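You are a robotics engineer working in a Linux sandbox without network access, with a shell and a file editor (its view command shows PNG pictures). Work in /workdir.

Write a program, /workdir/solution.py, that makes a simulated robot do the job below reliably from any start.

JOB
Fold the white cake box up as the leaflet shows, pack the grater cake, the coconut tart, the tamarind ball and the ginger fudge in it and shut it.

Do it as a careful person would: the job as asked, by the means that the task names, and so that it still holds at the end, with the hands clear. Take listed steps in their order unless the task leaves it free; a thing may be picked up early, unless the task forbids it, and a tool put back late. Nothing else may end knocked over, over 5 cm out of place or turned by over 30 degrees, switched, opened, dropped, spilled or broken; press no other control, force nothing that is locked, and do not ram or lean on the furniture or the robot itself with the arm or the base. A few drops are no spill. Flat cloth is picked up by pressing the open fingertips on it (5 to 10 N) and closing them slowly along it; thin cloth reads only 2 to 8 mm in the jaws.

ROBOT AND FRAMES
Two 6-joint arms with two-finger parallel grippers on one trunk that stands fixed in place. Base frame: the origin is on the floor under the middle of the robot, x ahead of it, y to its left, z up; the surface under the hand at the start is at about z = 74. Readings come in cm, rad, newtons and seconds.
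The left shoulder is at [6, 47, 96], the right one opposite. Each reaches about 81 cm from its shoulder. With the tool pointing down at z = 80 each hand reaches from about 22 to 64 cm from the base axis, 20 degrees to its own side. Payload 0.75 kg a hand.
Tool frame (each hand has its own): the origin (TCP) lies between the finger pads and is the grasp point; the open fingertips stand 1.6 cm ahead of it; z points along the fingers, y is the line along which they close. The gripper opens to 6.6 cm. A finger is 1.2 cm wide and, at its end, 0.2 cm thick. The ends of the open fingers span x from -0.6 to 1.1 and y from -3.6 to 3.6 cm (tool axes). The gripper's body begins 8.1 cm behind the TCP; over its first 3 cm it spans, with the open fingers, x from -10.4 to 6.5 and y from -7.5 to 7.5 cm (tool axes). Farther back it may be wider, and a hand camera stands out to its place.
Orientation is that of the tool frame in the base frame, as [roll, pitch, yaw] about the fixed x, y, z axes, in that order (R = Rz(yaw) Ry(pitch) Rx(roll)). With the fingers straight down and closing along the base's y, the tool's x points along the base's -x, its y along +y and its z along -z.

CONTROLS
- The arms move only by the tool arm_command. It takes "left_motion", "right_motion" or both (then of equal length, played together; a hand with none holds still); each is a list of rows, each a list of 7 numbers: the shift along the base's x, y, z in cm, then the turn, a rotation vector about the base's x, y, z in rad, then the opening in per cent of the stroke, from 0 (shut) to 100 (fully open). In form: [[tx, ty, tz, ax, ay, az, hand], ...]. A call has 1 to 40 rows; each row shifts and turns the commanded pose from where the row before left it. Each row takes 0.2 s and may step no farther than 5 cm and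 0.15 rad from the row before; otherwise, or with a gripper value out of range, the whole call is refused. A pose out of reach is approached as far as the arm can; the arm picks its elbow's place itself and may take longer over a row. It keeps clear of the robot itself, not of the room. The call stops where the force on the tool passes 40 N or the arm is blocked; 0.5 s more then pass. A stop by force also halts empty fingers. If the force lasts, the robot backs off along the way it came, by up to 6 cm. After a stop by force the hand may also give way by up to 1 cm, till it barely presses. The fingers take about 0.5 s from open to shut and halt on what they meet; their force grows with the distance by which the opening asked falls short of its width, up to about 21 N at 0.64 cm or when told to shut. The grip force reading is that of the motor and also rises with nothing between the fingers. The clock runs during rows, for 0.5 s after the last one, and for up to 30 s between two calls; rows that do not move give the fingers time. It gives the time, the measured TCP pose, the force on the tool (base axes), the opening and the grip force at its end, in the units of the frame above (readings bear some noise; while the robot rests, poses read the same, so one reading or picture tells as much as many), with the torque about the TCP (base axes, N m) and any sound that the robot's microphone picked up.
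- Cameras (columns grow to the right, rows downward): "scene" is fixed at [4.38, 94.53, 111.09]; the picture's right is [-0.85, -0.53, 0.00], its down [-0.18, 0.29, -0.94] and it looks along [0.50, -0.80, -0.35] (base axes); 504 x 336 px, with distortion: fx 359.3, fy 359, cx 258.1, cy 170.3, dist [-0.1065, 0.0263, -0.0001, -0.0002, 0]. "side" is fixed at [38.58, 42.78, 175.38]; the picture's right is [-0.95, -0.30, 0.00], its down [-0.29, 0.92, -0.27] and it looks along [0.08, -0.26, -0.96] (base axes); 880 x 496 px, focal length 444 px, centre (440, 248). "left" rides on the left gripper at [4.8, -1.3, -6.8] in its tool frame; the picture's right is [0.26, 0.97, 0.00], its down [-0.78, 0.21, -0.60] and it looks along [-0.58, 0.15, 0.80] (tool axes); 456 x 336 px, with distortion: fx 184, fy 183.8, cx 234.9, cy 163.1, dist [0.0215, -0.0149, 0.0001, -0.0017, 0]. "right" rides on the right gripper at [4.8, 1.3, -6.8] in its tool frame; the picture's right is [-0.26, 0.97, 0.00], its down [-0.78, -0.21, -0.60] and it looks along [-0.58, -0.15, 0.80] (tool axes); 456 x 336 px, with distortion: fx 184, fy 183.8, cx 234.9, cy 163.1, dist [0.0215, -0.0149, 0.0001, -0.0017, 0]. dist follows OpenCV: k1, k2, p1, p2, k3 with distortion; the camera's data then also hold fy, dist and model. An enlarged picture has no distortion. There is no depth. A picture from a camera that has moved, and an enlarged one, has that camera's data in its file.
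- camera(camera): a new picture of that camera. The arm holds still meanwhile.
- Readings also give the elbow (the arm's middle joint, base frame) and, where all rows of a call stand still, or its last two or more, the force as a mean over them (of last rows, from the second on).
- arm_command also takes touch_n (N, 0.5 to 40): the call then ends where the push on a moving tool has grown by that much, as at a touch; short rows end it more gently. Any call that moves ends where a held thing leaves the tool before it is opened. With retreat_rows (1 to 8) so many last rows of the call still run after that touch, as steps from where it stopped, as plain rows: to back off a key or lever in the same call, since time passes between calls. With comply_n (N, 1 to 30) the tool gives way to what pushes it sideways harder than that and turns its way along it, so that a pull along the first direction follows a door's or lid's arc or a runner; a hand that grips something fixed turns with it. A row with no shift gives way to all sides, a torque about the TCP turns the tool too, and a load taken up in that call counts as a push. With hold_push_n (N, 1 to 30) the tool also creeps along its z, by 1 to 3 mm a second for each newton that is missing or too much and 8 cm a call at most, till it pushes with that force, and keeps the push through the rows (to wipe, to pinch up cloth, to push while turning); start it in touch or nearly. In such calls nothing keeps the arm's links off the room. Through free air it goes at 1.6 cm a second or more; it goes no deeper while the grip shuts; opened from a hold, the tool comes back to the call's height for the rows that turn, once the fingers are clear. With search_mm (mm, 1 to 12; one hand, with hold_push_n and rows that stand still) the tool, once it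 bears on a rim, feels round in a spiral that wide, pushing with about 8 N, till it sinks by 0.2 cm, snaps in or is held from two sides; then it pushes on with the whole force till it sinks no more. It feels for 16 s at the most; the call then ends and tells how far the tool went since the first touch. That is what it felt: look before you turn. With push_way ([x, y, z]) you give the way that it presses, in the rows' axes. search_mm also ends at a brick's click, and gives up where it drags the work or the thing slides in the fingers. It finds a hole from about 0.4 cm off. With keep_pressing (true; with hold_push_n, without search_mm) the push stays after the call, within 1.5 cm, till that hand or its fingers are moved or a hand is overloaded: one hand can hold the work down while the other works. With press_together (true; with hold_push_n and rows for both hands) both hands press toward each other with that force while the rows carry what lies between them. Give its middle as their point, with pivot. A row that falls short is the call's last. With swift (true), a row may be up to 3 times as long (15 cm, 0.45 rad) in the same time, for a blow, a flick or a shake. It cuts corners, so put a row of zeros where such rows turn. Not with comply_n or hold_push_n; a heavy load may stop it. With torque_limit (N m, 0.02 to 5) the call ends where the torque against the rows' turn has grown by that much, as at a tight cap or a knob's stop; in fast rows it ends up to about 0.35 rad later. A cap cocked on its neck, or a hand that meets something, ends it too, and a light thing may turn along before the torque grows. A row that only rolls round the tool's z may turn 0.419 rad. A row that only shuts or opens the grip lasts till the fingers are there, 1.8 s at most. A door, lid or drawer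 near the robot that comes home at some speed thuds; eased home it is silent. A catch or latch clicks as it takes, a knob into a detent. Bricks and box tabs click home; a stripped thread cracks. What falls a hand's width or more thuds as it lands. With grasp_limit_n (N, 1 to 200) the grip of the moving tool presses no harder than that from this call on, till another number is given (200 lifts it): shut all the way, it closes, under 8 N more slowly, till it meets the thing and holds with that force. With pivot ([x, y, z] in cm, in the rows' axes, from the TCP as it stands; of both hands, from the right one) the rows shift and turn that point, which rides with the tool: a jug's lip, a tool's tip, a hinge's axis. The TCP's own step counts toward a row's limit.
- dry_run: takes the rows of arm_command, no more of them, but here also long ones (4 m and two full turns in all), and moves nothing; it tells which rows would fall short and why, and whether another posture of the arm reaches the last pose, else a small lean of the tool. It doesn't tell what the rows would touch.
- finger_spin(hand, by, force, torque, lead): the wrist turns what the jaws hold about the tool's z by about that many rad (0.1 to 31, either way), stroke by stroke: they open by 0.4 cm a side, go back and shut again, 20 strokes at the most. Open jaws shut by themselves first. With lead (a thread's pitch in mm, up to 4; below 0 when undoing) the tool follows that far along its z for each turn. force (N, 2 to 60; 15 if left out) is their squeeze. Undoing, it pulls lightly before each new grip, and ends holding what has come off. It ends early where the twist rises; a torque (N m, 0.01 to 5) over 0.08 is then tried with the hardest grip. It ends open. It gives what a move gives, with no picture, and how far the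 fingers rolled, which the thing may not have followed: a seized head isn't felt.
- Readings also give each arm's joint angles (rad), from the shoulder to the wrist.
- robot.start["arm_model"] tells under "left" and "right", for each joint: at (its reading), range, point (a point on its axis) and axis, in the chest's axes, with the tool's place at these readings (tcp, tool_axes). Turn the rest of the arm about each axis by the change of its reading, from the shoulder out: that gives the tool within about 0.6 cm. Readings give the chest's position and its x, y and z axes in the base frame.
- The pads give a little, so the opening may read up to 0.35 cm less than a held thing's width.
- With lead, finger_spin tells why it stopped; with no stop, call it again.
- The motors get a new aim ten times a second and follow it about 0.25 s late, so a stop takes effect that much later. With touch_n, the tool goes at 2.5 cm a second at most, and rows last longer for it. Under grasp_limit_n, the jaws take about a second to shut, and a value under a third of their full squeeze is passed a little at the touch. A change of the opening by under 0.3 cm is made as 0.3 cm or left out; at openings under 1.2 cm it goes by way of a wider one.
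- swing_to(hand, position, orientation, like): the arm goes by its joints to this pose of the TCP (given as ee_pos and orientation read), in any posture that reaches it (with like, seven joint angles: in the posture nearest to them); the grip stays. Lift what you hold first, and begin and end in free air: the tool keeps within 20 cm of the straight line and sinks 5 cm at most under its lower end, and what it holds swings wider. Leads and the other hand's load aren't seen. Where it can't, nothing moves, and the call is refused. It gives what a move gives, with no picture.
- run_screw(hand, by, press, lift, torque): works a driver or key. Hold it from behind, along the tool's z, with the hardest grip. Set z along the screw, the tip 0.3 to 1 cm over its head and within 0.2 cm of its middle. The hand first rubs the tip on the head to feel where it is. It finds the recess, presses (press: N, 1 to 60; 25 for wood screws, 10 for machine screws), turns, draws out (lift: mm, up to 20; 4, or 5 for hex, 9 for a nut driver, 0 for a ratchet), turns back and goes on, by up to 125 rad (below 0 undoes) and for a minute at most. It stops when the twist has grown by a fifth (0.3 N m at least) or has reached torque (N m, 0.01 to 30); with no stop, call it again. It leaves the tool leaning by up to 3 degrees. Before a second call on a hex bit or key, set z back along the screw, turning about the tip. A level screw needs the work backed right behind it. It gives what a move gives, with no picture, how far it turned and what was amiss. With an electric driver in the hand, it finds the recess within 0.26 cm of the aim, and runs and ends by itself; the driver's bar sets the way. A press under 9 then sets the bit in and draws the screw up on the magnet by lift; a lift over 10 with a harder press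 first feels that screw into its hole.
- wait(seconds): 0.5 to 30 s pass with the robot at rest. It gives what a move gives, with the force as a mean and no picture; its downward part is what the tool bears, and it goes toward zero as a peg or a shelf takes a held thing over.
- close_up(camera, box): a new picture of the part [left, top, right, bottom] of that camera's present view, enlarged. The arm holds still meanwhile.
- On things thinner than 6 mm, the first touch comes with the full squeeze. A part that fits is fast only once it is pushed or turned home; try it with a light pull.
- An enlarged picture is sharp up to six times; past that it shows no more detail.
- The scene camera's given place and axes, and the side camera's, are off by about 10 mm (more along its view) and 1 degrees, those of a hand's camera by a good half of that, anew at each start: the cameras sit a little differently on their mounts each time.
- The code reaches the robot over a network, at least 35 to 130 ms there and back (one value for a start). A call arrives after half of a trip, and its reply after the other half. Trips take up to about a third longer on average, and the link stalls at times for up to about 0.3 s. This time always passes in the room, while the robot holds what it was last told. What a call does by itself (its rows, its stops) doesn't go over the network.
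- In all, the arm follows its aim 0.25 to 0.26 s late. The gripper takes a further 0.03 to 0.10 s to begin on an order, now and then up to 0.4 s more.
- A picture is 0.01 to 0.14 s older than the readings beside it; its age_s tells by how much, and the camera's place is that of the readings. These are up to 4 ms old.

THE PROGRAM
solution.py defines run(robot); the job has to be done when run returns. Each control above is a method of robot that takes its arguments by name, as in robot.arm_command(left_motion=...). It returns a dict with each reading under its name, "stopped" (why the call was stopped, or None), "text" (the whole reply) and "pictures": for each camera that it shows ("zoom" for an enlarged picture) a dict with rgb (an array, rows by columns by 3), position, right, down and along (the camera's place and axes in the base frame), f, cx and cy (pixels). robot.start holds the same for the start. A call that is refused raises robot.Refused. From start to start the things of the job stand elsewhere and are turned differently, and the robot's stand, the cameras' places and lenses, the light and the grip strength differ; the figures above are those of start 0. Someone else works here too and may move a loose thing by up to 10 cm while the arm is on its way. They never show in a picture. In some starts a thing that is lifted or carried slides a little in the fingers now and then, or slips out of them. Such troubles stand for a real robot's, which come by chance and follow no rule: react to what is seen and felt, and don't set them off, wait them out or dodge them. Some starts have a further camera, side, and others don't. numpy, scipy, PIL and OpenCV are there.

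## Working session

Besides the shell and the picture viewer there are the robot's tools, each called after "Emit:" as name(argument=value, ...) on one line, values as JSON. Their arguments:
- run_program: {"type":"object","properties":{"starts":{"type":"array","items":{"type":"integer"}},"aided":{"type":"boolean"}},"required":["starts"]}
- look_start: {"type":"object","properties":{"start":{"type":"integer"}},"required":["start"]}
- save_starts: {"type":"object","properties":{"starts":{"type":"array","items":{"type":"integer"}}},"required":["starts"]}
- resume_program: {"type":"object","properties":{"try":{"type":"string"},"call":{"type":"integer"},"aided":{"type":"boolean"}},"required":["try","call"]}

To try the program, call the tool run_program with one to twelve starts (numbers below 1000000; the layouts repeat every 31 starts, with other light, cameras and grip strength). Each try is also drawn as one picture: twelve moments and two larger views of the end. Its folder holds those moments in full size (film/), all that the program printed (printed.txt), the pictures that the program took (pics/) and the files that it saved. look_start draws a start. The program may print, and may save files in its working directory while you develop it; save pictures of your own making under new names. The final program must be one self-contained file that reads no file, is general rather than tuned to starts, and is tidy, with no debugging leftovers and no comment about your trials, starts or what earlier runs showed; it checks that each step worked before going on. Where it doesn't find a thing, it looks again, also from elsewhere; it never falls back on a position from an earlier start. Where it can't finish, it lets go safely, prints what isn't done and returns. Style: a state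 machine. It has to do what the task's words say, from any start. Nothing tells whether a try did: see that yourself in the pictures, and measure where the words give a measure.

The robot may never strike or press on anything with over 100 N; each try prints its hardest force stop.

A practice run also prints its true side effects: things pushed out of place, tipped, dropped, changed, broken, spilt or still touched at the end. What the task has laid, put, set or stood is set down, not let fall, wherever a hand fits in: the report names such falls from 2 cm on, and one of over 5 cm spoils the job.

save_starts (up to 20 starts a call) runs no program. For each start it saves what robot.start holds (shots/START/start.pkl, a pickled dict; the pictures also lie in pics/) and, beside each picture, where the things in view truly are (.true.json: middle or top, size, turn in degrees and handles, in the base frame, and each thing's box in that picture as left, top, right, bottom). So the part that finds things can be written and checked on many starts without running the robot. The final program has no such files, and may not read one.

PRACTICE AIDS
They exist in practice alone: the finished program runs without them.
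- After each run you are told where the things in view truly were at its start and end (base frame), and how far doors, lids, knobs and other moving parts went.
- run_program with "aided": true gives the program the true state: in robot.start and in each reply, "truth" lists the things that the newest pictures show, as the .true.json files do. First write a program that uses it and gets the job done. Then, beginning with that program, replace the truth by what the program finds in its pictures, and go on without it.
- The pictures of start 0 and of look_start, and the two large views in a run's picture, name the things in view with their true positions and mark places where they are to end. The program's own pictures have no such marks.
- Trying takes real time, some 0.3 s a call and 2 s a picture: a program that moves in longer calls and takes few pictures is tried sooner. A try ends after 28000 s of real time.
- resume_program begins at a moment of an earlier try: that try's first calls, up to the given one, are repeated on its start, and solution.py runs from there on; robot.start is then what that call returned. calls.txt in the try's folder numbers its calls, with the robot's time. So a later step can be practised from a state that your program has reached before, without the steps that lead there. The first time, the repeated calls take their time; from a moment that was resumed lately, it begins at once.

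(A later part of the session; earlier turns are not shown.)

```bash
cd /workdir; cat src/core.py src/box.py
```

```text
from functools import partial
from itertools import product

import numpy as np
import cv2
from scipy.linalg import block_diag
from scipy.spatial.transform import Rotation

TABLE = 74.0
UP = np.array([0., 0., 1.])
STROKE = 6.6
TIP = 1.6
FLIP = np.diag([-1., -1., 1.])
HANGING = np.diag([-1., 1., -1.])


class Setback(Exception):
    """A step did not go as it should."""


# ---------------------------------------------------------------- geometry

def unit(v):
    v = np.asarray(v, float)
    return v / np.linalg.norm(v)


def spin(v):
    """Rotation matrix of a rotation vector."""
    return cv2.Rodrigues(np.asarray(v, float))[0]


def rotvec(R):
    return Rotation.from_matrix(R).as_rotvec()


def yawed(degrees):
    return spin([0, 0, np.radians(degrees)])


def wrapped(degrees):
    return (degrees + 180) % 360 - 180


def polar(degrees, radius=1.):
    return radius * np.array([np.cos(np.radians(degrees)), np.sin(np.radians(degrees))])


def frame(z, y):
    """Tool axes with the fingers along z that close along y."""
    z = unit(z)
    y = unit(y - z * (z @ y))
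    return np.array([np.cross(y, z), y, z]).T


# ---------------------------------------------------------------- arms

class Kinematics:
    """Closed-form model of one arm, used to choose postures that keep off the joints' ends."""
    JOINTS, AMPLE = [0, 1, 3, 4, 5, 6], .25
    FRICTION = np.array([.003, .0175, .009, .004, .005, .004])
    HULL = np.array([[0, 7.5, -8.1], [0, -7.5, -8.1], [0, 7.5, -11], [0, -7.5, -11], [-10.4, 2, -8.1],
                     [-10.4, -2, -8.1], [6.5, 2.5, -6.5], [6.5, -2.5, -6.5], [0, 0, -20]])

    def __init__(self, model, chest, room):
        self.room, self.errors = room, np.zeros(6)
        self.at = np.array(model['at'])[self.JOINTS]
        self.low, self.high = np.array(model['range'])[self.JOINTS].T
        self.axes = np.array([unit(a) for a in np.array(model['axis'])[self.JOINTS]])
        self.points = np.array(model['point'])[self.JOINTS] + chest
        self.shoulder, elbow, wrist = self.points[[1, 2, 4]]
        u, _, v = np.linalg.svd(np.array(model['tool_axes']).T)
        self.tool = u @ v
        self.offset = self.tool.T @ (np.array(model['tcp']) + chest - wrist)
        self.upper, self.fore = np.linalg.norm(elbow - self.shoulder), np.linalg.norm(wrist - elbow)
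        self.zero = self.arm_angles(wrist)
        self.wrist_axes = frame(self.axes[3], self.axes[4])
        self.straight = self.tool.T @ spin(self.axes[4] * self.at[4]) @ self.wrist_axes

    def arm_angles(self, wrist):
        d = wrist - self.shoulder
        n, a, b = np.linalg.norm(d), self.upper, self.fore
        lift = np.arccos(np.clip((a * a + n * n - b * b) / (2 * a * n), -1, 1))
        bend = np.arccos(np.clip((a * a + b * b - n * n) / (2 * a * b), -1, 1))
        return np.array([np.arctan2(d[1], d[0]) * self.axes[0, 2], -np.arcsin(d[2] / n) - lift, -bend])

    def chain(self, q):
        """Axis and point of each joint at the angles q, and the turn and shift of the last link."""
        R, origin, joints = np.eye(3), np.zeros(3), []
        for axis, point, angle in zip(self.axes, self.points, q - self.at):
            joints.append((R @ axis, R @ point + origin))
            R = R @ spin(axis * angle)
            origin = joints[-1][1] - R @ point
        return joints, R, origin

    def orientation(self, q):
        return self.chain(q)[1] @ self.tool

    def displaced(self, q, change, p, R):
        """Where a pose that rides on the hand goes when the joints change from q."""
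        (_, A, a), (_, B, b) = self.chain(q), self.chain(q + change)
        return B @ A.T @ (p - a) + b, B @ A.T @ R

    def command(self, q, p, R, sense):
        """The pose to ask for so that the tool truly rests at (p, R), given the joints' errors and friction."""
        lever = np.linalg.norm((p - R @ self.offset - self.shoulder)[:2]) / 45
        return self.displaced(q, self.FRICTION * [1, lever, 1, 1, 1, 1] * sense - self.errors, p, R)

    def postures(self, p, R, near):
        """Both wrist solutions for a pose, the one nearer to the joints `near` first."""
        d = self.arm_angles(p - R @ self.offset) - self.zero
        A = spin(self.axes[0] * d[0]) @ spin(self.axes[1] * d[1]) @ spin(self.axes[2] * d[2])
        M = self.wrist_axes.T @ A.T @ R @ self.straight
        a, b, c = np.arctan2(M[1, 2], M[0, 2]), np.arccos(np.clip(M[2, 2], -1, 1)), np.arctan2(M[2, 1], -M[2, 0])
        found = []
        for w in ((a, b, c), (a + np.pi, -b, c + np.pi)):
            q = np.r_[self.at[:3] + d, self.at[3] + w[0], w[1], self.at[5] + w[2]]
            q[[3, 5]] += 2 * np.pi * np.round((near - q)[[3, 5]] / (2 * np.pi))
            found.append(q)
        return sorted(found, key=lambda q: np.abs(q - near).sum())

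    def margin(self, q, p, R):
        """Room (about rad) to the joints' ends, the wrist's dead point and what stands around."""
        q, stretch = q - self.errors, self.upper + self.fore - np.linalg.norm(p - R @ self.offset - self.shoulder)
        return min((q - self.low).min(), (self.high - q).min(), stretch / 3, abs(q[4]) - .12,
                   self.room.clearance(p + self.HULL @ R.T) / 8)

    def follow(self, q, way):
        """Joints at the end of straight moves through the poses, and the least margin on the way."""
        worst = np.inf
        for (p, R, *_), (P, Q, *_) in zip([way[0]] + way[:-1], way):
            turn = rotvec(Q @ R.T)
            n = int(max(np.linalg.norm(P - p) / 5, np.linalg.norm(turn) / .2)) + 1
            for k in range(1, n + 1):
                pose = p + (P - p) * k / n, spin(turn * k / n) @ R
                q = self.postures(*pose, q)[0]
                worst = min(worst, self.margin(q, *pose))
        return q, worst

    def posture(self, p, R):
        return max(self.postures(p, R, np.zeros(6)), key=lambda q: q[4])

    def best(self, way, variants):
        """Of {variant: cost}, the one whose way(*variant) has most room for its cost, and that score."""
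        best = -np.inf, None
        for variant in sorted(variants, key=variants.get):
            if self.AMPLE - variants[variant] > best[0]:
                poses = way(*variant)
                room = min(self.follow(self.posture(*poses[0][:2]), poses)[1], self.AMPLE)
                best = max(best, (room - variants[variant], variant), key=lambda found: found[0])
        return best


class Hand:
    """One arm: its readings, the opening last asked of it and the way in which each joint last moved."""

    def __init__(self, rig, name, start):
        self.rig, self.name = rig, name
        self.kin = Kinematics(start['arm_model'][name], np.array(start['chest position']), rig.room)
        self.opening, self.sense = min(STROKE, self.width), np.zeros(6)

    @property
    def pose(self):
        """Where the tool truly is."""
        p, angles = (np.array(self.rig.now[self.name + key], float) for key in ('_ee_pos', '_orientation'))
        return self.kin.displaced(self.joints, self.kin.errors, p, Rotation.from_euler('xyz', angles).as_matrix())

    p = property(lambda self: self.pose[0])
    R = property(lambda self: self.pose[1])
    joints = property(lambda self: np.array(self.rig.now[self.name + '_joint angles'])[Kinematics.JOINTS])
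    q = property(lambda self: self.joints + self.kin.errors)
    tip = property(lambda self: self.p + TIP * self.R[:, 2])
    width = property(lambda self: self.rig.now[self.name + '_width'])
    force = property(lambda self: np.array(self.rig.now[self.name + '_ft_force']))

    def poses(self, way, step):
        """Short steps from here through waypoints (position, orientation, opening[, least rows]); None keeps a value."""
        p, R, w = self.p, self.R, self.opening
        yield p, R, w
        for P, Q, W, *least in way:
            P, Q, W = (p if P is None else P), (R if Q is None else Q), (w if W is None else W)
            turn = rotvec(Q @ R.T)
            n = int(max(np.ceil(np.linalg.norm(P - p) / step), np.ceil(np.linalg.norm(turn) / .13), 1, *least))
            for k in np.arange(1, n + 1) / n:
                yield p + (P - p) * k, spin(turn * k) @ R, w + (W - w) * k
            p, R, w = P, Q, W

    def rows(self, way, step):
        """Rows for a way, each ahead of the wanted pose by what the joints' friction takes."""
        rows, q, last = [], self.q, None
        for p, R, w in self.poses(way, step):
            q, before = self.kin.postures(p, R, q)[0], q
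            if last:
                self.sense = np.clip(self.sense + (q - before) / .0015, -1, 1)
            aim = self.kin.command(q, p, R, self.sense)
            if last:
                shift, turn = aim[0] - last[0], rotvec(aim[1] @ last[1].T)
                n = int(max(np.linalg.norm(shift) / 4.9, np.linalg.norm(turn) / .149)) + 1
                rows += [[float(x) for x in (*shift / n, *turn / n, np.clip(w / STROKE * 100, 0, 100))]] * n
            last, self.opening = aim, w
        return rows

    def move(self, way, **options):
        self.rig.move({self: way}, **options)

    def shift(self, d, opening=None, rows=1, **options):
        self.move([(self.p + d, None, opening, rows)], **options)

    def grip(self, opening, rows=4, **options):
        self.move([(None, None, opening, rows)], **options)

    def push(self, way, force, toward=-UP, **options):
        """Follow a way while pushing with a force."""
        self.move(way, hold_push_n=force, push_way=[float(x) for x in toward], **options)

    def press(self, force, rows=8, **options):
        self.push([(None, None, None, rows)], force, **options)

    def reach(self, pose, within=.2):
        """Go to a pose through free air, and trim till the reading agrees."""
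        p, R, opening = pose[:3]
        for _ in range(3):
            self.move([(p, R, opening, 2)])
            if np.linalg.norm(p - self.p) < within and np.linalg.norm(rotvec(R @ self.R.T)) < within / 6:
                break

    def fly(self, pose, height):
        """Rise to a height over the table or more, cross to above a pose while the wrist turns, and sink to it."""
        (p, R, opening), q0 = pose[:3], self.q
        q = self.kin.posture(p, R)
        n = int(np.abs(q - q0).max() / .4) + 1

        def way(z):
            a, b = (np.r_[x[:2], max(x[2], TABLE + z)] for x in (self.p, p))
            across = [(a + (b - a) * k / n, self.kin.orientation(q0 + (q - q0) * k / n), opening) for k in range(1, n)]
            return [(a, self.R, None)] + across + [(b, R, opening), (p, R, opening)]
        z = max(height + np.array([0, 5, 10]), key=lambda z: min(self.kin.follow(q0, way(z))[1], .05))
        self.move(way(z), step=3.5)

    def let_go(self, opening=3.5, back=6.):
        self.move([(None, None, opening, 3), (self.p - back * self.R[:, 2], None, None, 3)])


class Rig:
    """The robot with its latest readings."""

    def __init__(self, robot):
        self.robot, self.now, self.room = robot, dict(robot.start), Room()
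        self.hands = self.left, self.right = Hand(self, 'left', robot.start), Hand(self, 'right', robot.start)

    def call(self, control, **arguments):
        try:
            reply = getattr(self.robot, control)(**arguments)
        except self.robot.Refused as refusal:
            raise Setback(str(refusal)) from refusal
        self.now.update(reply)
        return reply

    def move(self, ways, step=2., **options):
        """Play the hands' ways together."""
        rows = {hand: hand.rows(way, step) for hand, way in ways.items()}
        before = {hand: hand.q for hand in ways}
        n = max(map(len, rows.values()))
        for own in rows.values():
            own += [[0.] * 6 + own[-1][6:]] * (n - len(own))
        for k in range(0, n, 40):
            reply = self.call('arm_command', **{h.name + '_motion': r[k:k + 40] for h, r in rows.items()}, **options)
            if reply['stopped'] or 'out of reach' in reply['text']:
                for hand in ways:
                    hand.sense = np.zeros(6)
                raise Setback(reply['stopped'] or 'a pose was out of reach')
        if 'hold_push_n' in options:
            for hand, q in before.items():
                hand.sense = np.clip(hand.sense + (hand.q - q) / .003, -1, 1)


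# ---------------------------------------------------------------- the box

CARD = .3


def mirrored(half):
    return half + [(-x, y) for x, y in half[::-1]]


def blank():
    """The flat blank, cm: name -> (parent, point on the crease, way out from it, outline). Y runs toward the lid."""
    panels = {
        'base': (None, (0, 0), (0, 1), mirrored([(8.15, -8.65), (8.15, 8.65)])),
        'front wall': ('base', (0, -8.65), (0, -1), mirrored([(8.25, -13.56), (8.25, -8.65)])),
        'wall top': ('front wall', (0, -13.56), (0, -1), mirrored([(7.85, -14.24), (7.85, -13.56)])),
        'inner wall': ('wall top', (0, -14.24), (0, -1), mirrored([(7.55, -18.87), (7.55, -14.24)])),
        'back wall': ('base', (0, 8.65), (0, 1), mirrored([(8.12, 8.65), (8.12, 13.59)])),
        'lid': ('back wall', (0, 13.59), (0, 1), mirrored([(7.72, 13.59), (7.72, 29.86)])),
        'lid flap': ('lid', (0, 29.86), (0, 1), mirrored([(7.25, 29.86), (6.05, 33.83)]))}
    for side, s in (('left ', -1), ('right ', 1)):
        for name, parent, crease, out, outline in (
                ('side', 'base', (8.15, 0), (1, 0), [(8.15, -8.35), (13.05, -8.35), (13.05, 8.35), (8.15, 8.35)]),
                ('front ear', side + 'side', (8.15, -8.33), (0, -1),
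                 [(8.44, -14.27), (11.8, -14.27), (12.8, -12.3), (12.8, -8.33), (8.44, -8.33)]),
                ('back ear', side + 'side', (8.15, 8.33), (0, 1),
                 [(8.44, 8.33), (12.8, 8.33), (12.8, 11.94), (11.8, 13.92), (8.44, 13.92)]),
                ('lid wing', 'lid', (7.66, 0), (1, 0), [(7.66, 14.2), (9.3, 14.85), (10.15, 15.8), (10.9, 17.1),
                                                        (11.76, 18.66), (11.76, 27.5), (7.66, 29.05)])):
            panels[side + name] = (parent, (s * crease[0], crease[1]), (s * out[0], out[1]),
                                   [(s * x, y) for x, y in outline[::s]])
    return panels


PANELS = blank()
DEPTH = {name: ((np.array(outline) - crease) @ out).max() for name, (_, crease, out, outline) in PANELS.items()}


class Box:
    """Where the box stands (middle of the base's underside, axes) and how far each crease is folded, in degrees."""

    def __init__(self, origin, axes, folds=()):
        self.origin, self.axes = np.array(origin, float), axes
        self.folds = {**dict.fromkeys(PANELS, 0.), **dict(folds)}

    yaw = property(lambda self: np.degrees(np.arctan2(self.axes[1, 0], self.axes[0, 0])))

    def folded(self, folds):
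        return Box(self.origin, self.axes, {**self.folds, **folds})

    def stood(self, x, y, yaw):
        return Box([x, y, TABLE], yawed(yaw), self.folds)

    def drawn(self, y, goal):
        """Where the flat blank trails to when the point y of its middle line is drawn to a goal."""
        start, tail = self.at(0, y), self.at(0, 6.7 - 230 / (y - 6.7))
        length = np.linalg.norm(tail - start)
        for point in np.linspace(start, goal, 20):
            tail = point + unit(tail - point) * length
        along = unit(tail - goal) * -np.sign(y)
        return self.stood(*(goal - along * y)[:2], np.degrees(np.arctan2(-along[0], along[1])))

    def tipped(self, name, angle):
        """The box with its base raised about one of the lid's creases, while the lid stays where it is."""
        point, axes = self.crease(name)
        turn = spin(-axes[:, 1] * np.radians(angle))
        return Box(point + turn @ (self.origin - point), turn @ self.axes, {**self.folds, name: self.folds[name] + angle})

    def level(self):
        """The box with its base flat on the table, let down about the back crease."""
        point = self.crease('back wall')[0] - yawed(self.yaw) @ [0, PANELS['back wall'][1][1], 0]
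        return self.stood(*point[:2], self.yaw)

    def corners(self, names=PANELS):
        return np.array([self.at(x, y, CARD, name) for name in names for x, y in PANELS[name][3]])

    def placement(self, name):
        """Turn and shift that take a panel from the flat blank to where it is."""
        parent, crease, out, _ = PANELS[name]
        if parent is None:
            return self.axes, self.origin
        R, t = self.placement(parent)
        turn, crease = spin(np.radians(self.folds[name]) * np.array([out[1], -out[0], 0.])), np.r_[crease, CARD / 2]
        return R @ turn, t + R @ (crease - turn @ crease)

    def at(self, x, y, z=0., on='base'):
        R, t = self.placement(on)
        return t + R @ [x, y, z]

    def crease(self, name, along=0.):
        """A point under a crease, and axes in which the unfolded panel lies toward -x."""
        parent, (x, y), (u, v), _ = PANELS[name]
        R, t = self.placement(parent)
        return t + R @ [x + along * abs(v), y + along * abs(u), 0], R @ np.array([[-u, v, 0], [-v, -u, 0], [0, 0, 1.]])
```

```bash
cd /workdir; cat src/ways.py src/bench.py src/job.py
```

```text
# ---------------------------------------------------------------- ways of the hands

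OUTER, MIDDLE, INNER = 1, 0, -1
BACK, LID = PANELS['back wall'][1][1], PANELS['lid'][1][1]
SWAYS = (0, -10, 10, -20, 20, -30, 30)


class Section:
    """Hand poses in a cut across a crease. A point is (out from the crease, up); a lean tips the hand outward,
    a sway tips it along the crease, and a flip rolls it half round."""

    def __init__(self, point, axes, sway=0, flip=False):
        self.point, self.axes, self.sway, self.flip = point, axes, sway, flip

    def place(self, point):
        return self.point + self.axes @ [-point[0], 0, point[1]]

    def at(self, point, lean=0, opening=0, finger=OUTER, rows=1):
        """The pose that puts one fingertip, or the middle between both, at a point."""
        (c, s), (cos, sin) = polar(lean), polar(self.sway)
        across = self.axes @ [c, 0, s]
        R = frame(self.axes @ [cos * s, sin, -cos * c], across) @ (FLIP if self.flip else np.eye(3))
        return self.place(point) + finger * across * opening / 2 - TIP * R[:, 2], R, opening, rows

    def pinch(self, angle, radius, opening=0, rows=1, height=CARD / 2):
        """The pose of fingers astride a panel folded by an angle, their tips at a radius from the crease."""
        return self.at(polar(angle, radius) + [0, height], 90 - angle, opening, MIDDLE, rows)

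    def where(self, hand, finger=OUTER):
        across = hand.R[:, 1] * np.sign(hand.R[:, 1] @ self.axes[:, 0])
        return ((hand.tip - finger * across * hand.width / 2 - self.point) @ self.axes)[::2] * [-1, 1]


def above(pose, height):
    return (pose[0] + height * UP, *pose[1:3])


def stay(rows):
    return None, None, None, rows


def swayed(sways=SWAYS, cost=.003):
    return {(sway, flip): abs(sway) * cost for sway in sways for flip in (False, True)}


def pointing(spot, heading, lean, flip, opening=0.):
    """Both fingertips level at a spot, the fingers pointing down and toward a heading."""
    return Section(spot, yawed(heading - 90), lean, flip).at((0, 0), 0, opening, MIDDLE)


def press_way(spot, heading, lean, flip):
    pose = pointing(spot, heading, lean, flip)
    return [above(pose, 7), above(pose, 1.2), pose]


def slide_way(spot, goal, *variant):
    pose = pointing(spot, *variant)
    return [above(pose, 8), above(pose, 1), pointing(goal, *variant)]


def lid_way(box, sway, flip):
    """Up to the far edge of the flat lid with the open fingers, and round with that edge."""
    cut, length = Section(*box.crease('lid'), sway, flip), DEPTH['lid'] + DEPTH['lid flap']
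    return [cut.at(point, 20, STROKE) for point in ((length + 1, 7), (length + .8, .3), polar(58, length))]


def front_way(box, sway, flip):
    """Under the raised front edge of the blank, and shut on it."""
    edge = box.at(-4, -18.87, CARD / 2, 'inner wall')
    cut, height = Section(np.r_[edge[:2], TABLE], yawed(box.yaw + 90), sway, flip), edge[2] - TABLE
    z = max(.7, height - 2.6)
    out = .5 - (height - z) * np.tan(np.radians(40))
    return [cut.at((out + 2.5, z + 4), 40, STROKE), cut.at((out + 2.5, z), 40, STROKE), cut.at((out, z), 40, STROKE),
            cut.at((out - .4, z + 1), 40, 0, rows=8), cut.at((out, z + 10), 40, 0)]


def catch_way(box, down, name, top, along, sway, end_sway, flip):
    """Astride a panel's raised edge, shut on it, and round with it about its crease, which by then lies as in `down`."""
    angle, depth, radius = box.folds[name], DEPTH[name], DEPTH[name] - 2.4
    cut, lean = Section(*box.crease(name, along), sway, flip), np.clip(75 - angle, 10, 25)
    back = polar(90 - lean)
    under = polar(angle, depth) + [0, CARD / 2] + polar(-lean, np.interp(angle, (20, 60), (.6, 1.5))) - (depth - radius + .2) * back
    under += back * max(0, TABLE + .5 - cut.place(under)[2]) / back[1]
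    way = [cut.at(point, lean, STROKE) for point in (under + 6 * back + [.7, 0], under + [.7, 0], under)]
    way.append(cut.pinch(90 - lean, radius, rows=12))
    for a in np.linspace(86, top, 7):
        way.append(Section(*down.crease(name, along), np.interp(a, (70, 105), (sway, end_sway)), flip).pinch(a, radius, height=.3))
    return way


def crease_way(box, name, along, sway, flip):
    """One finger stands inside while the other sweeps a standing panel over, presses it flat and lets it rise."""
    cut, depth, angle = Section(*box.crease(name, along), sway, flip), DEPTH[name], box.folds[name]

    def outside(a):
        finger, overlap = max(a, np.interp(a, (75, 120), (110, 128))), np.interp(a, (80, 110, 172), (1.8, 1.5, 1.2))
        return polar(a, depth) + [0, CARD / 2] - polar(finger, overlap) + polar(finger - 90, CARD / 2)

    def span(point, anchor):
        d = point - [-anchor, CARD]
        return cut.at(point, -np.degrees(np.arctan2(d[1], d[0])), np.linalg.norm(d), rows=2)
    first = outside(angle) + [.45, 0]
    anchor = min(np.sqrt(6.5 ** 2 - (first[1] - CARD) ** 2) - first[0], depth + .6)
    way = [above(span(first, anchor), height) for height in (7, .5)] + [span(outside(a), anchor) for a in np.linspace(angle, 150, 9)]
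    way += [span(outside(163), depth + 1), cut.at(outside(172), 3, 3, rows=4)]
    way += [cut.at(outside(a) + [0, .5], 0, 4, rows=2) for a in (160, 140, 120, 100, 85)]
    return way + [cut.at((1.2, 3.4), 0, 4, rows=2), cut.at((1.2, 10), 0, 4, rows=2)]


def ear_way(box, name, top, sway, end_sway, flip):
    """Astride a standing ear from above, shut on it, round about its upright crease and back to square."""
    side, end = np.sign(PANELS[name][3][1])
    corner, angle = box.at(side * 8.15, end * 8.33, CARD / 2), box.folds[name]
    slant = np.clip(90 - box.folds[PANELS[name][0]], -6, 10)
    up = box.axes @ np.insert(polar(90 - slant) * [side, 1], 1, 0)

    def pose(a, height, opening, rows=1):
        along, (c, s) = spin(up * np.radians(a) * side * end) @ box.axes[:, 1] * end, polar(np.interp(a, (20, 90), (sway, end_sway)))
        R = frame(s * along - c * up, np.cross(up, along)) @ (FLIP if flip else np.eye(3))
        return corner + up * height + along * np.interp(a, (30, 120), (3.6, 4.2)) - TIP * R[:, 2], R, opening, rows
    wide = np.interp(angle, (70, 100), (4.5, 3))
    way = [pose(angle, 9, wide), pose(angle, 2.3, wide), pose(angle, 2.3, 0, 6)]
    return way + [pose(a, 2.3, 0, 2) for a in np.linspace(angle, top, 11)[1:]] + [pose(a, 2.3, 0, 2) for a in (140, 120, 100)]


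def carry_way(box, goal, along, sway, flip):
    """Astride the left side wall, shut on it, and on with it to a new stand."""
    here, there = (Section(*b.crease('left side', along), sway, flip) for b in (box, goal))
    angle = np.clip(box.folds['left side'], 80, 95)
    return [here.pinch(angle, 9, 4.5), here.pinch(angle, 2.3, 4.5), here.pinch(angle, 2.3, rows=6), there.pinch(angle, 2.3, rows=10)]


# ---------------------------------------------------------------- looking and reaching

class Bench(Rig):
    """The robot with its eyes on the box, and the moves that many steps share."""
    GAZE = unit([-.36, 0, .93])

    def __init__(self, robot):
        super().__init__(robot)
        self.tracker = Tracker({hand.name: hand.kin for hand in self.hands})
        self.first = [self.view(name, picture) for name, picture in robot.start['pictures'].items()]
        self.fixed = [view for view in self.first if view.joints is None]
        self.busy, self.lifted = set(), False

    box = property(lambda self: self.tracker.box)
    headroom = property(lambda self: max(self.box.corners()[:, 2].max() - TABLE + 4, 9))

    def view(self, name, picture):
        hand = next((hand for hand in self.hands if hand.name == name), None)
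        return self.tracker.aim(View(name, picture, hand.joints, hand in getattr(self, 'busy', ())) if hand else View(name, picture))

    def photo(self, name):
        return self.view(name, self.call('camera', camera=name)['pictures'][name])

    def close_ups(self, points):
        """Enlarged pictures from the fixed cameras of the space round some points."""
        views = []
        for view in self.fixed:
            pixels = self.tracker.aim(view).project(points[:, None] + np.r_[np.eye(3), -np.eye(3)] * 4).reshape(-1, 2)
            low, high = np.clip(pixels.min(0), 0, view.size - 40), np.clip(pixels.max(0), 40, view.size)
            reply = self.call('close_up', camera=view.name, box=[int(x) for x in (*low, *np.maximum(high, low + 40))])
            views.append(self.view(view.name, reply['pictures']['zoom']))
        return views

    def expect(self, box=None, **doubts):
        self.tracker.expect(box, lift=1.5 * self.lifted, **doubts)

    def look(self, *hands):
        """Bring the estimate of the box up to date; by default every hand that is near it takes a picture."""
        self.expect()
        corners = self.box.corners()
        hands = hands or [hand for hand in self.hands if np.linalg.norm(corners - hand.p, axis=1).min() < 25]
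        views = self.close_ups(corners) + [self.photo(hand.name) for hand in hands]
        if not self.tracker.update(views):
            raise Setback('the box is not where it was')
        return views

    def viewpoints(self, hand, target, distance):
        """Poses, with their joints, from which a hand's camera looks at a target."""
        other = self.right if hand is self.left else self.left
        for lean, heading, roll in product((5, 22, 40), range(0, 360, 40), range(0, 360, 40)):
            R = yawed(heading) @ spin([0, -np.radians(lean), 0]) @ yawed(roll - heading) @ HANGING
            p = target - distance * R @ self.GAZE
            q = hand.kin.posture(p, R)
            apart = min(np.linalg.norm((p - k * R[:, 2] - other.p + k * other.R[:, 2])[:2]) for k in (0, 15))
            if hand.kin.margin(q, p, R) > .2 and abs(q[3]) < 1.4 and abs(q[5]) < 2.2 and p[2] > TABLE + 10 and apart > 20:
                yield (p, R, STROKE), q

    def watch(self, hand, target, distance, worth):
        """Fly to the viewpoint of a target that is worth most."""
        choices = list(self.viewpoints(hand, target, distance))
        if not choices:
            return False
        hand.fly(max(choices, key=lambda choice: worth(*choice))[0], self.headroom)
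        return True

    def withdraw(self, hand):
        """Take a hand up and out of the other one's way."""
        self.busy.discard(hand)
        place = np.array([36., -18., 96.] if hand is self.right else [34., 36., 98.])
        place[2] = max(place[2], TABLE + self.headroom) if self.box else 100
        hand.fly((place, HANGING, STROKE), self.headroom if self.box else 26)

    def approach(self, hand, way, variants):
        """Choose the best variant of way(box, ...), fly to its start, and lay it out anew on a look from there."""
        for _ in range(3):
            score, variant = hand.kin.best(partial(way, self.box), variants)
            if score < -.35:
                raise Setback('no way for the %s arm' % hand.name)
            start = way(self.box, *variant)[0]
            hand.fly(start, self.headroom)
            self.look()
            poses = way(self.box, *variant)
            if np.linalg.norm(poses[0][0] - start[0]) < 2.5:
                hand.reach(poses[0], .6)
                return poses, variant
        raise Setback('the box keeps moving')

    @staticmethod
    def presses(hand, spot, headings=(0, -40, 40, -80, 80), leans=(0, 10, 20, 28, 35, 42)):
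        """Variants (heading, lean, flip) for pressing on a spot, leaning about the way from the shoulder."""
        d = spot - hand.kin.shoulder
        return {(np.degrees(np.arctan2(d[1], d[0])) + turn, lean, flip): lean * .002 + abs(turn) * .0003
                for turn in headings for lean in leans for flip in (False, True)}

    def hold_down(self, hand, panel, x, y, force, variants=None):
        """Press on a panel with shut fingertips, and keep pressing."""
        def way(box, *variant):
            return press_way(box.at(x, y, CARD, panel), *variant)
        poses, _ = self.approach(hand, way, variants or self.presses(hand, self.box.at(x, y)))
        hand.reach(poses[1], .3)
        hand.press(force, 8 + int(4 * (poses[2][0][2] - TABLE - TIP)), keep_pressing=True)
        self.busy.add(hand)

    def slide(self, hand, poses, force):
        """Set the fingertips on a flat thing and slide it over the table."""
        hand.reach(poses[1], .4)
        hand.press(force, 6)
        p, R = poses[2][:2]
        for _ in range(3):
            rest = np.linalg.norm((p - hand.p)[:2])
            if rest > .4:
                hand.push([(np.r_[p[:2], hand.p[2]], R, None, int(rest / 1.2) + 2)], force)
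        hand.shift(9 * UP)


# ---------------------------------------------------------------- the job

SIDES = ('right side', 'left side')
BACK_EARS, FRONT_EARS = ('left back ear', 'right back ear'), ('right front ear', 'left front ear')
WINGS = ('right lid wing', 'left lid wing')
FRONT = ('front wall', 'wall top', 'inner wall')


class Job(Bench):
    """The state machine: decide() names the state that serves the first goal not yet met, and each state checks itself."""

    def __init__(self, robot):
        super().__init__(robot)
        self.done, self.tray, self.home, self.sweets = set(), None, None, {}

    # ------------------------------------------------------------ getting ready

    def find_blank(self):
        views, self.first = self.first, None
        if not views:
            self.withdraw(self.right)
            for y in (18, 36):
                self.left.fly((np.array([40., y + 8 * np.random.rand(), 104]), yawed(np.random.uniform(-30, 30)) @ HANGING, STROKE), 28)
                views = (views or []) + [self.photo('left')]
            views += [self.photo(view.name) for view in self.fixed]
        if self.tracker.find_blank(views) and self.tracker.share > .72:
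            self.room.find_leaflet(views)
            self.room.find_table(views)
            if self.room.foot is not None:
                self.done.add('found')
                self.seen = views

    def calibrate(self, hand, spots):
        """Learn the errors of an arm's joints from pictures of the blank in unlike postures."""
        used = [hand.q]
        for x, y, distance in spots:
            def worth(pose, q):
                return min(np.linalg.norm((q - other) * [1, 1, 1, 1, 1, .4]) for other in used) - .25 * np.abs(q - hand.q).max()
            if self.watch(hand, self.box.at(x, y), distance, worth):
                used.append(hand.q)
                self.tracker.expect(slide=.05, turn=.1, bend=0)
                view = self.photo(hand.name)
                if not self.tracker.update([view]):
                    self.look(hand)

    def learn_left(self):
        self.withdraw(self.right)
        self.look()
        self.calibrate(self.left, ((0, 6, 24), (0, -8, 17), (0, 22, 17), (0, 2, 15), (0, 12, 20), (0, -4, 22)))
        self.done.add('left learnt')

    def learn_right(self):
        self.withdraw(self.left)
        self.calibrate(self.right, ((0, -12, 26), (0, -12, 17), (0, -8, 21), (0, -15, 15), (0, -10, 18)))
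        self.withdraw(self.right)
        self.done.add('right learnt')

    def misplacement(self, goal):
        return np.linalg.norm(goal.origin - self.box.origin), wrapped(goal.yaw - self.box.yaw)

    def place_blank(self):
        """Draw the flat blank, by one end at a time, to where both hands reach it."""
        goal = self.stand(1)
        front, back = (goal.at(0, y) - self.box.at(0, y) for y in (-16.5, 31.8))
        y, other = (-16.5, 31.8) if np.linalg.norm(front) / .8 > abs(back @ goal.axes[:, 0]) / 2 else (31.8, -16.5)

        def way(box, *variant):
            return slide_way(box.at(0, y, CARD), goal.at(0, y, CARD), *variant)
        poses, _ = self.approach(self.left, way, self.presses(self.left, self.box.at(0, y)))
        self.slide(self.left, poses, 5)
        self.expect(self.box.drawn(y, goal.at(0, y)), slide=1.5, turn=4)
        self.look()

    def stand(self, phase):
        return self.box.stood(*{1: (42.5, 22.5, 8), 2: (39, 20, -12), 3: (36.5, 11, -12)}[phase])

    def lift_lid(self):
        """Bend the lid up a little, so that pressing on it will raise the front of the blank."""
        left, length = self.left, DEPTH['lid'] + DEPTH['lid flap']
        self.hold_down(self.right, 'inner wall', 0, -16.5, 13)
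        poses, _ = self.approach(left, lid_way, swayed((0, -10, 10), .01))
        cut = Section(*self.box.crease('lid'))
        left.reach(poses[1])
        left.press(3, 6)
        left.push([(left.p + cut.axes @ [2.3, 0, 0], None, None, 12)], 1.5)
        angles = (0, 4, 9, 16, 25, 35, 47, 58)
        for a, b in zip(angles, angles[1:]):
            step = cut.place(polar(b, length)) - cut.place(polar(a, length))
            left.push([(left.p + step, None, None, 5)], 4, cut.point - cut.place(polar((a + b) / 2)))
        left.move([(left.p + cut.axes @ [-6, 0, -4], None, None, 5), (left.p + cut.axes @ [-10, 0, -3], None, None)])
        self.expect(slide=.6, turn=2, folds={'lid': (14, 10), 'lid flap': (2, 5)})
        self.withdraw(self.right)
        self.look()

    def take_front(self):
        """Press the lid down so that the front rises, and take its edge with the right hand."""
        left, right = self.left, self.right
        self.hold_down(left, 'lid', 0, 25, 5)
        self.lifted, rise = True, self.box.folds['lid']
        tipped = self.box.folded({'lid': 0}).tipped('lid', rise * .35)
        self.expect(tipped, slide=.5, folds={'lid': (rise * .55, 4), 'back wall': (-2, 3)})
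        self.look()
        poses, _ = self.approach(right, front_way, swayed())
        right.reach(poses[1], .3)
        right.reach(poses[2], .3)
        right.move(poses[3:4])
        self.busy = {right}
        left.shift(10 * UP)
        self.expect(self.box.level(), slide=.6, turn=2, folds={'lid': (10, 5), 'front wall': (5, 5), 'wall top': (11, 8), 'inner wall': (18, 10)})
        if right.width < .1:
            raise Setback('the front edge was missed')
        self.look()
        self.grasp = self.box.axes.T @ (right.tip - self.box.origin)

    holding_front = property(lambda self: self.right in self.busy and .08 < self.right.width < 1.2 and self.grasp is not None)

    def front_at(self, box, rows, lean=0.):
        """The right hand's pose that holds the front edge of a box."""
        R = spin(box.axes[:, 0] * np.radians(lean)) @ self.right.R
        return box.at(*self.grasp) - TIP * R[:, 2], R, None, rows

    def ramp(self):
        """Raise the front of the blank till the edges of the sides stand clear of the table."""
        flat = self.box.level().folded({'lid': 0, 'back wall': 0})
        ramp = flat.tipped('lid', 17)
        self.right.move([self.front_at(ramp, 9)])
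        self.lifted = True
        self.expect(ramp, slide=1, turn=2, folds={'lid': (16, 5), 'back wall': (0, 4), 'wall top': (6, 5), 'inner wall': (21, 5)}, bend=3)
        self.look()

    def turn_up(self, name, alongs, top, on_table):
        """Catch a panel's raised edge between the left fingers and roll it up about its crease."""
        left, right = self.left, self.right

        def flat(box):
            return box.level().folded({'lid': 0, 'back wall': 0}) if on_table else box

        def way(box, *variant):
            return catch_way(box, flat(box), name, top, *variant)
        variants = {(along, sway, end, flip): .02 * k + abs(sway) * .002 + abs(sway - end) * .003 + abs(end) * .001
                    for k, along in enumerate(alongs) for sway, flip in swayed() for end in {sway, 0}}
        poses, _ = self.approach(left, way, variants)
        left.move(poses[1:2])
        left.reach(poses[2])
        left.move(poses[3:4])
        down = flat(self.box)
        self.move({left: [(*poses[4][:3], 10)], **({right: [self.front_at(down, 10)]} if self.lifted else {})})
        self.lifted = False
        if on_table:
            left.push(poses[5:] + [stay(8)] + (poses[-2:-5:-1] + poses[-3:] + [stay(8)]) * CYC, 3)
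        else:
            left.move(poses[5:] + [stay(5)])
        left.move(poses[-2:3:-1])
        left.let_go(3.5, 8)
        held = {'wall top': (12, 5), 'inner wall': (32, 5)} if name in SIDES else {}
        self.expect(down, slide=.7, turn=2, bend=2, folds={name: (.6 * top - 10, 28), 'lid': (8, 6), 'back wall': (0, 3), **held})
        self.look()

    def raise_side(self, name):
        if self.box.folds[name] < 35:
            self.ramp()
        self.turn_up(name, (-2, -.5), 147, True)

    def crease(self, name, along):
        """Press a standing panel right over, so that it springs back no farther than upright."""
        left = self.left

        def way(box, *variant):
            return crease_way(box.folded({'lid': 0, 'back wall': 0}), name, along, *variant)
        poses, _ = self.approach(left, way, swayed(SWAYS[:5], .004))
        left.reach(poses[1], .25)
        left.press(8, 6)
        left.push(poses[2:11], 10)
        left.push(poses[11:13] + [stay(6)], 12, keep_pressing=True)
        left.move(poses[13:])
        ears = {ear: (-8, 8) for ear in PANELS if PANELS[ear][0] == name}
        self.expect(slide=.5, turn=2, folds={name: (92, 10), **ears})
        self.look()

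    def turn_ear(self, name):
        left = self.left

        def way(box, *variant):
            return ear_way(box, name, 162, *variant)
        variants = {(sway, end, flip): (abs(sway) + abs(sway - end) + abs(end)) * .002
                    for sway, end, flip in product((0, 15, -15), (0, 15, -15), (False, True))}
        poses, _ = self.approach(left, way, variants)
        left.reach(poses[1], .25)
        left.move(poses[2:13] + [stay(8)])
        left.move(poses[13:])
        left.let_go(3, 8)
        self.expect(slide=.5, turn=2, bend=2, folds={name: (80, 28)})
        self.look()

    def soften_back(self):
        """Bend the back crease once, since a fresh one is stiffer than the lid's and would not rise before it."""
        left, right = self.left, self.right
        self.hold_down(left, 'back wall', 0, 12.4, 10, {(self.box.yaw - 90 + turn, lean, flip): abs(turn) * .003 + abs(lean - 20) * .003
                                                        for turn in (0, -20, 20) for lean in (12, 20, 28) for flip in (False, True)})
        flat = self.box
        arc = [self.front_at(flat.tipped('back wall', angle), 2, angle / 6) for angle in np.linspace(0, 48, 8)]
        arc = [pose for pose in arc if right.kin.margin(right.kin.posture(*pose[:2]), *pose[:2]) > 0]
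        right.move(arc[1:] + [stay(5)])
        right.move(arc[-2::-1])
        left.shift(10 * UP)
        self.busy.discard(left)
        self.done.add('back softened')
        self.expect(slide=.7, turn=2, bend=3, folds={'back wall': (8, 7), 'lid': (8, 6)})
        self.look()
```

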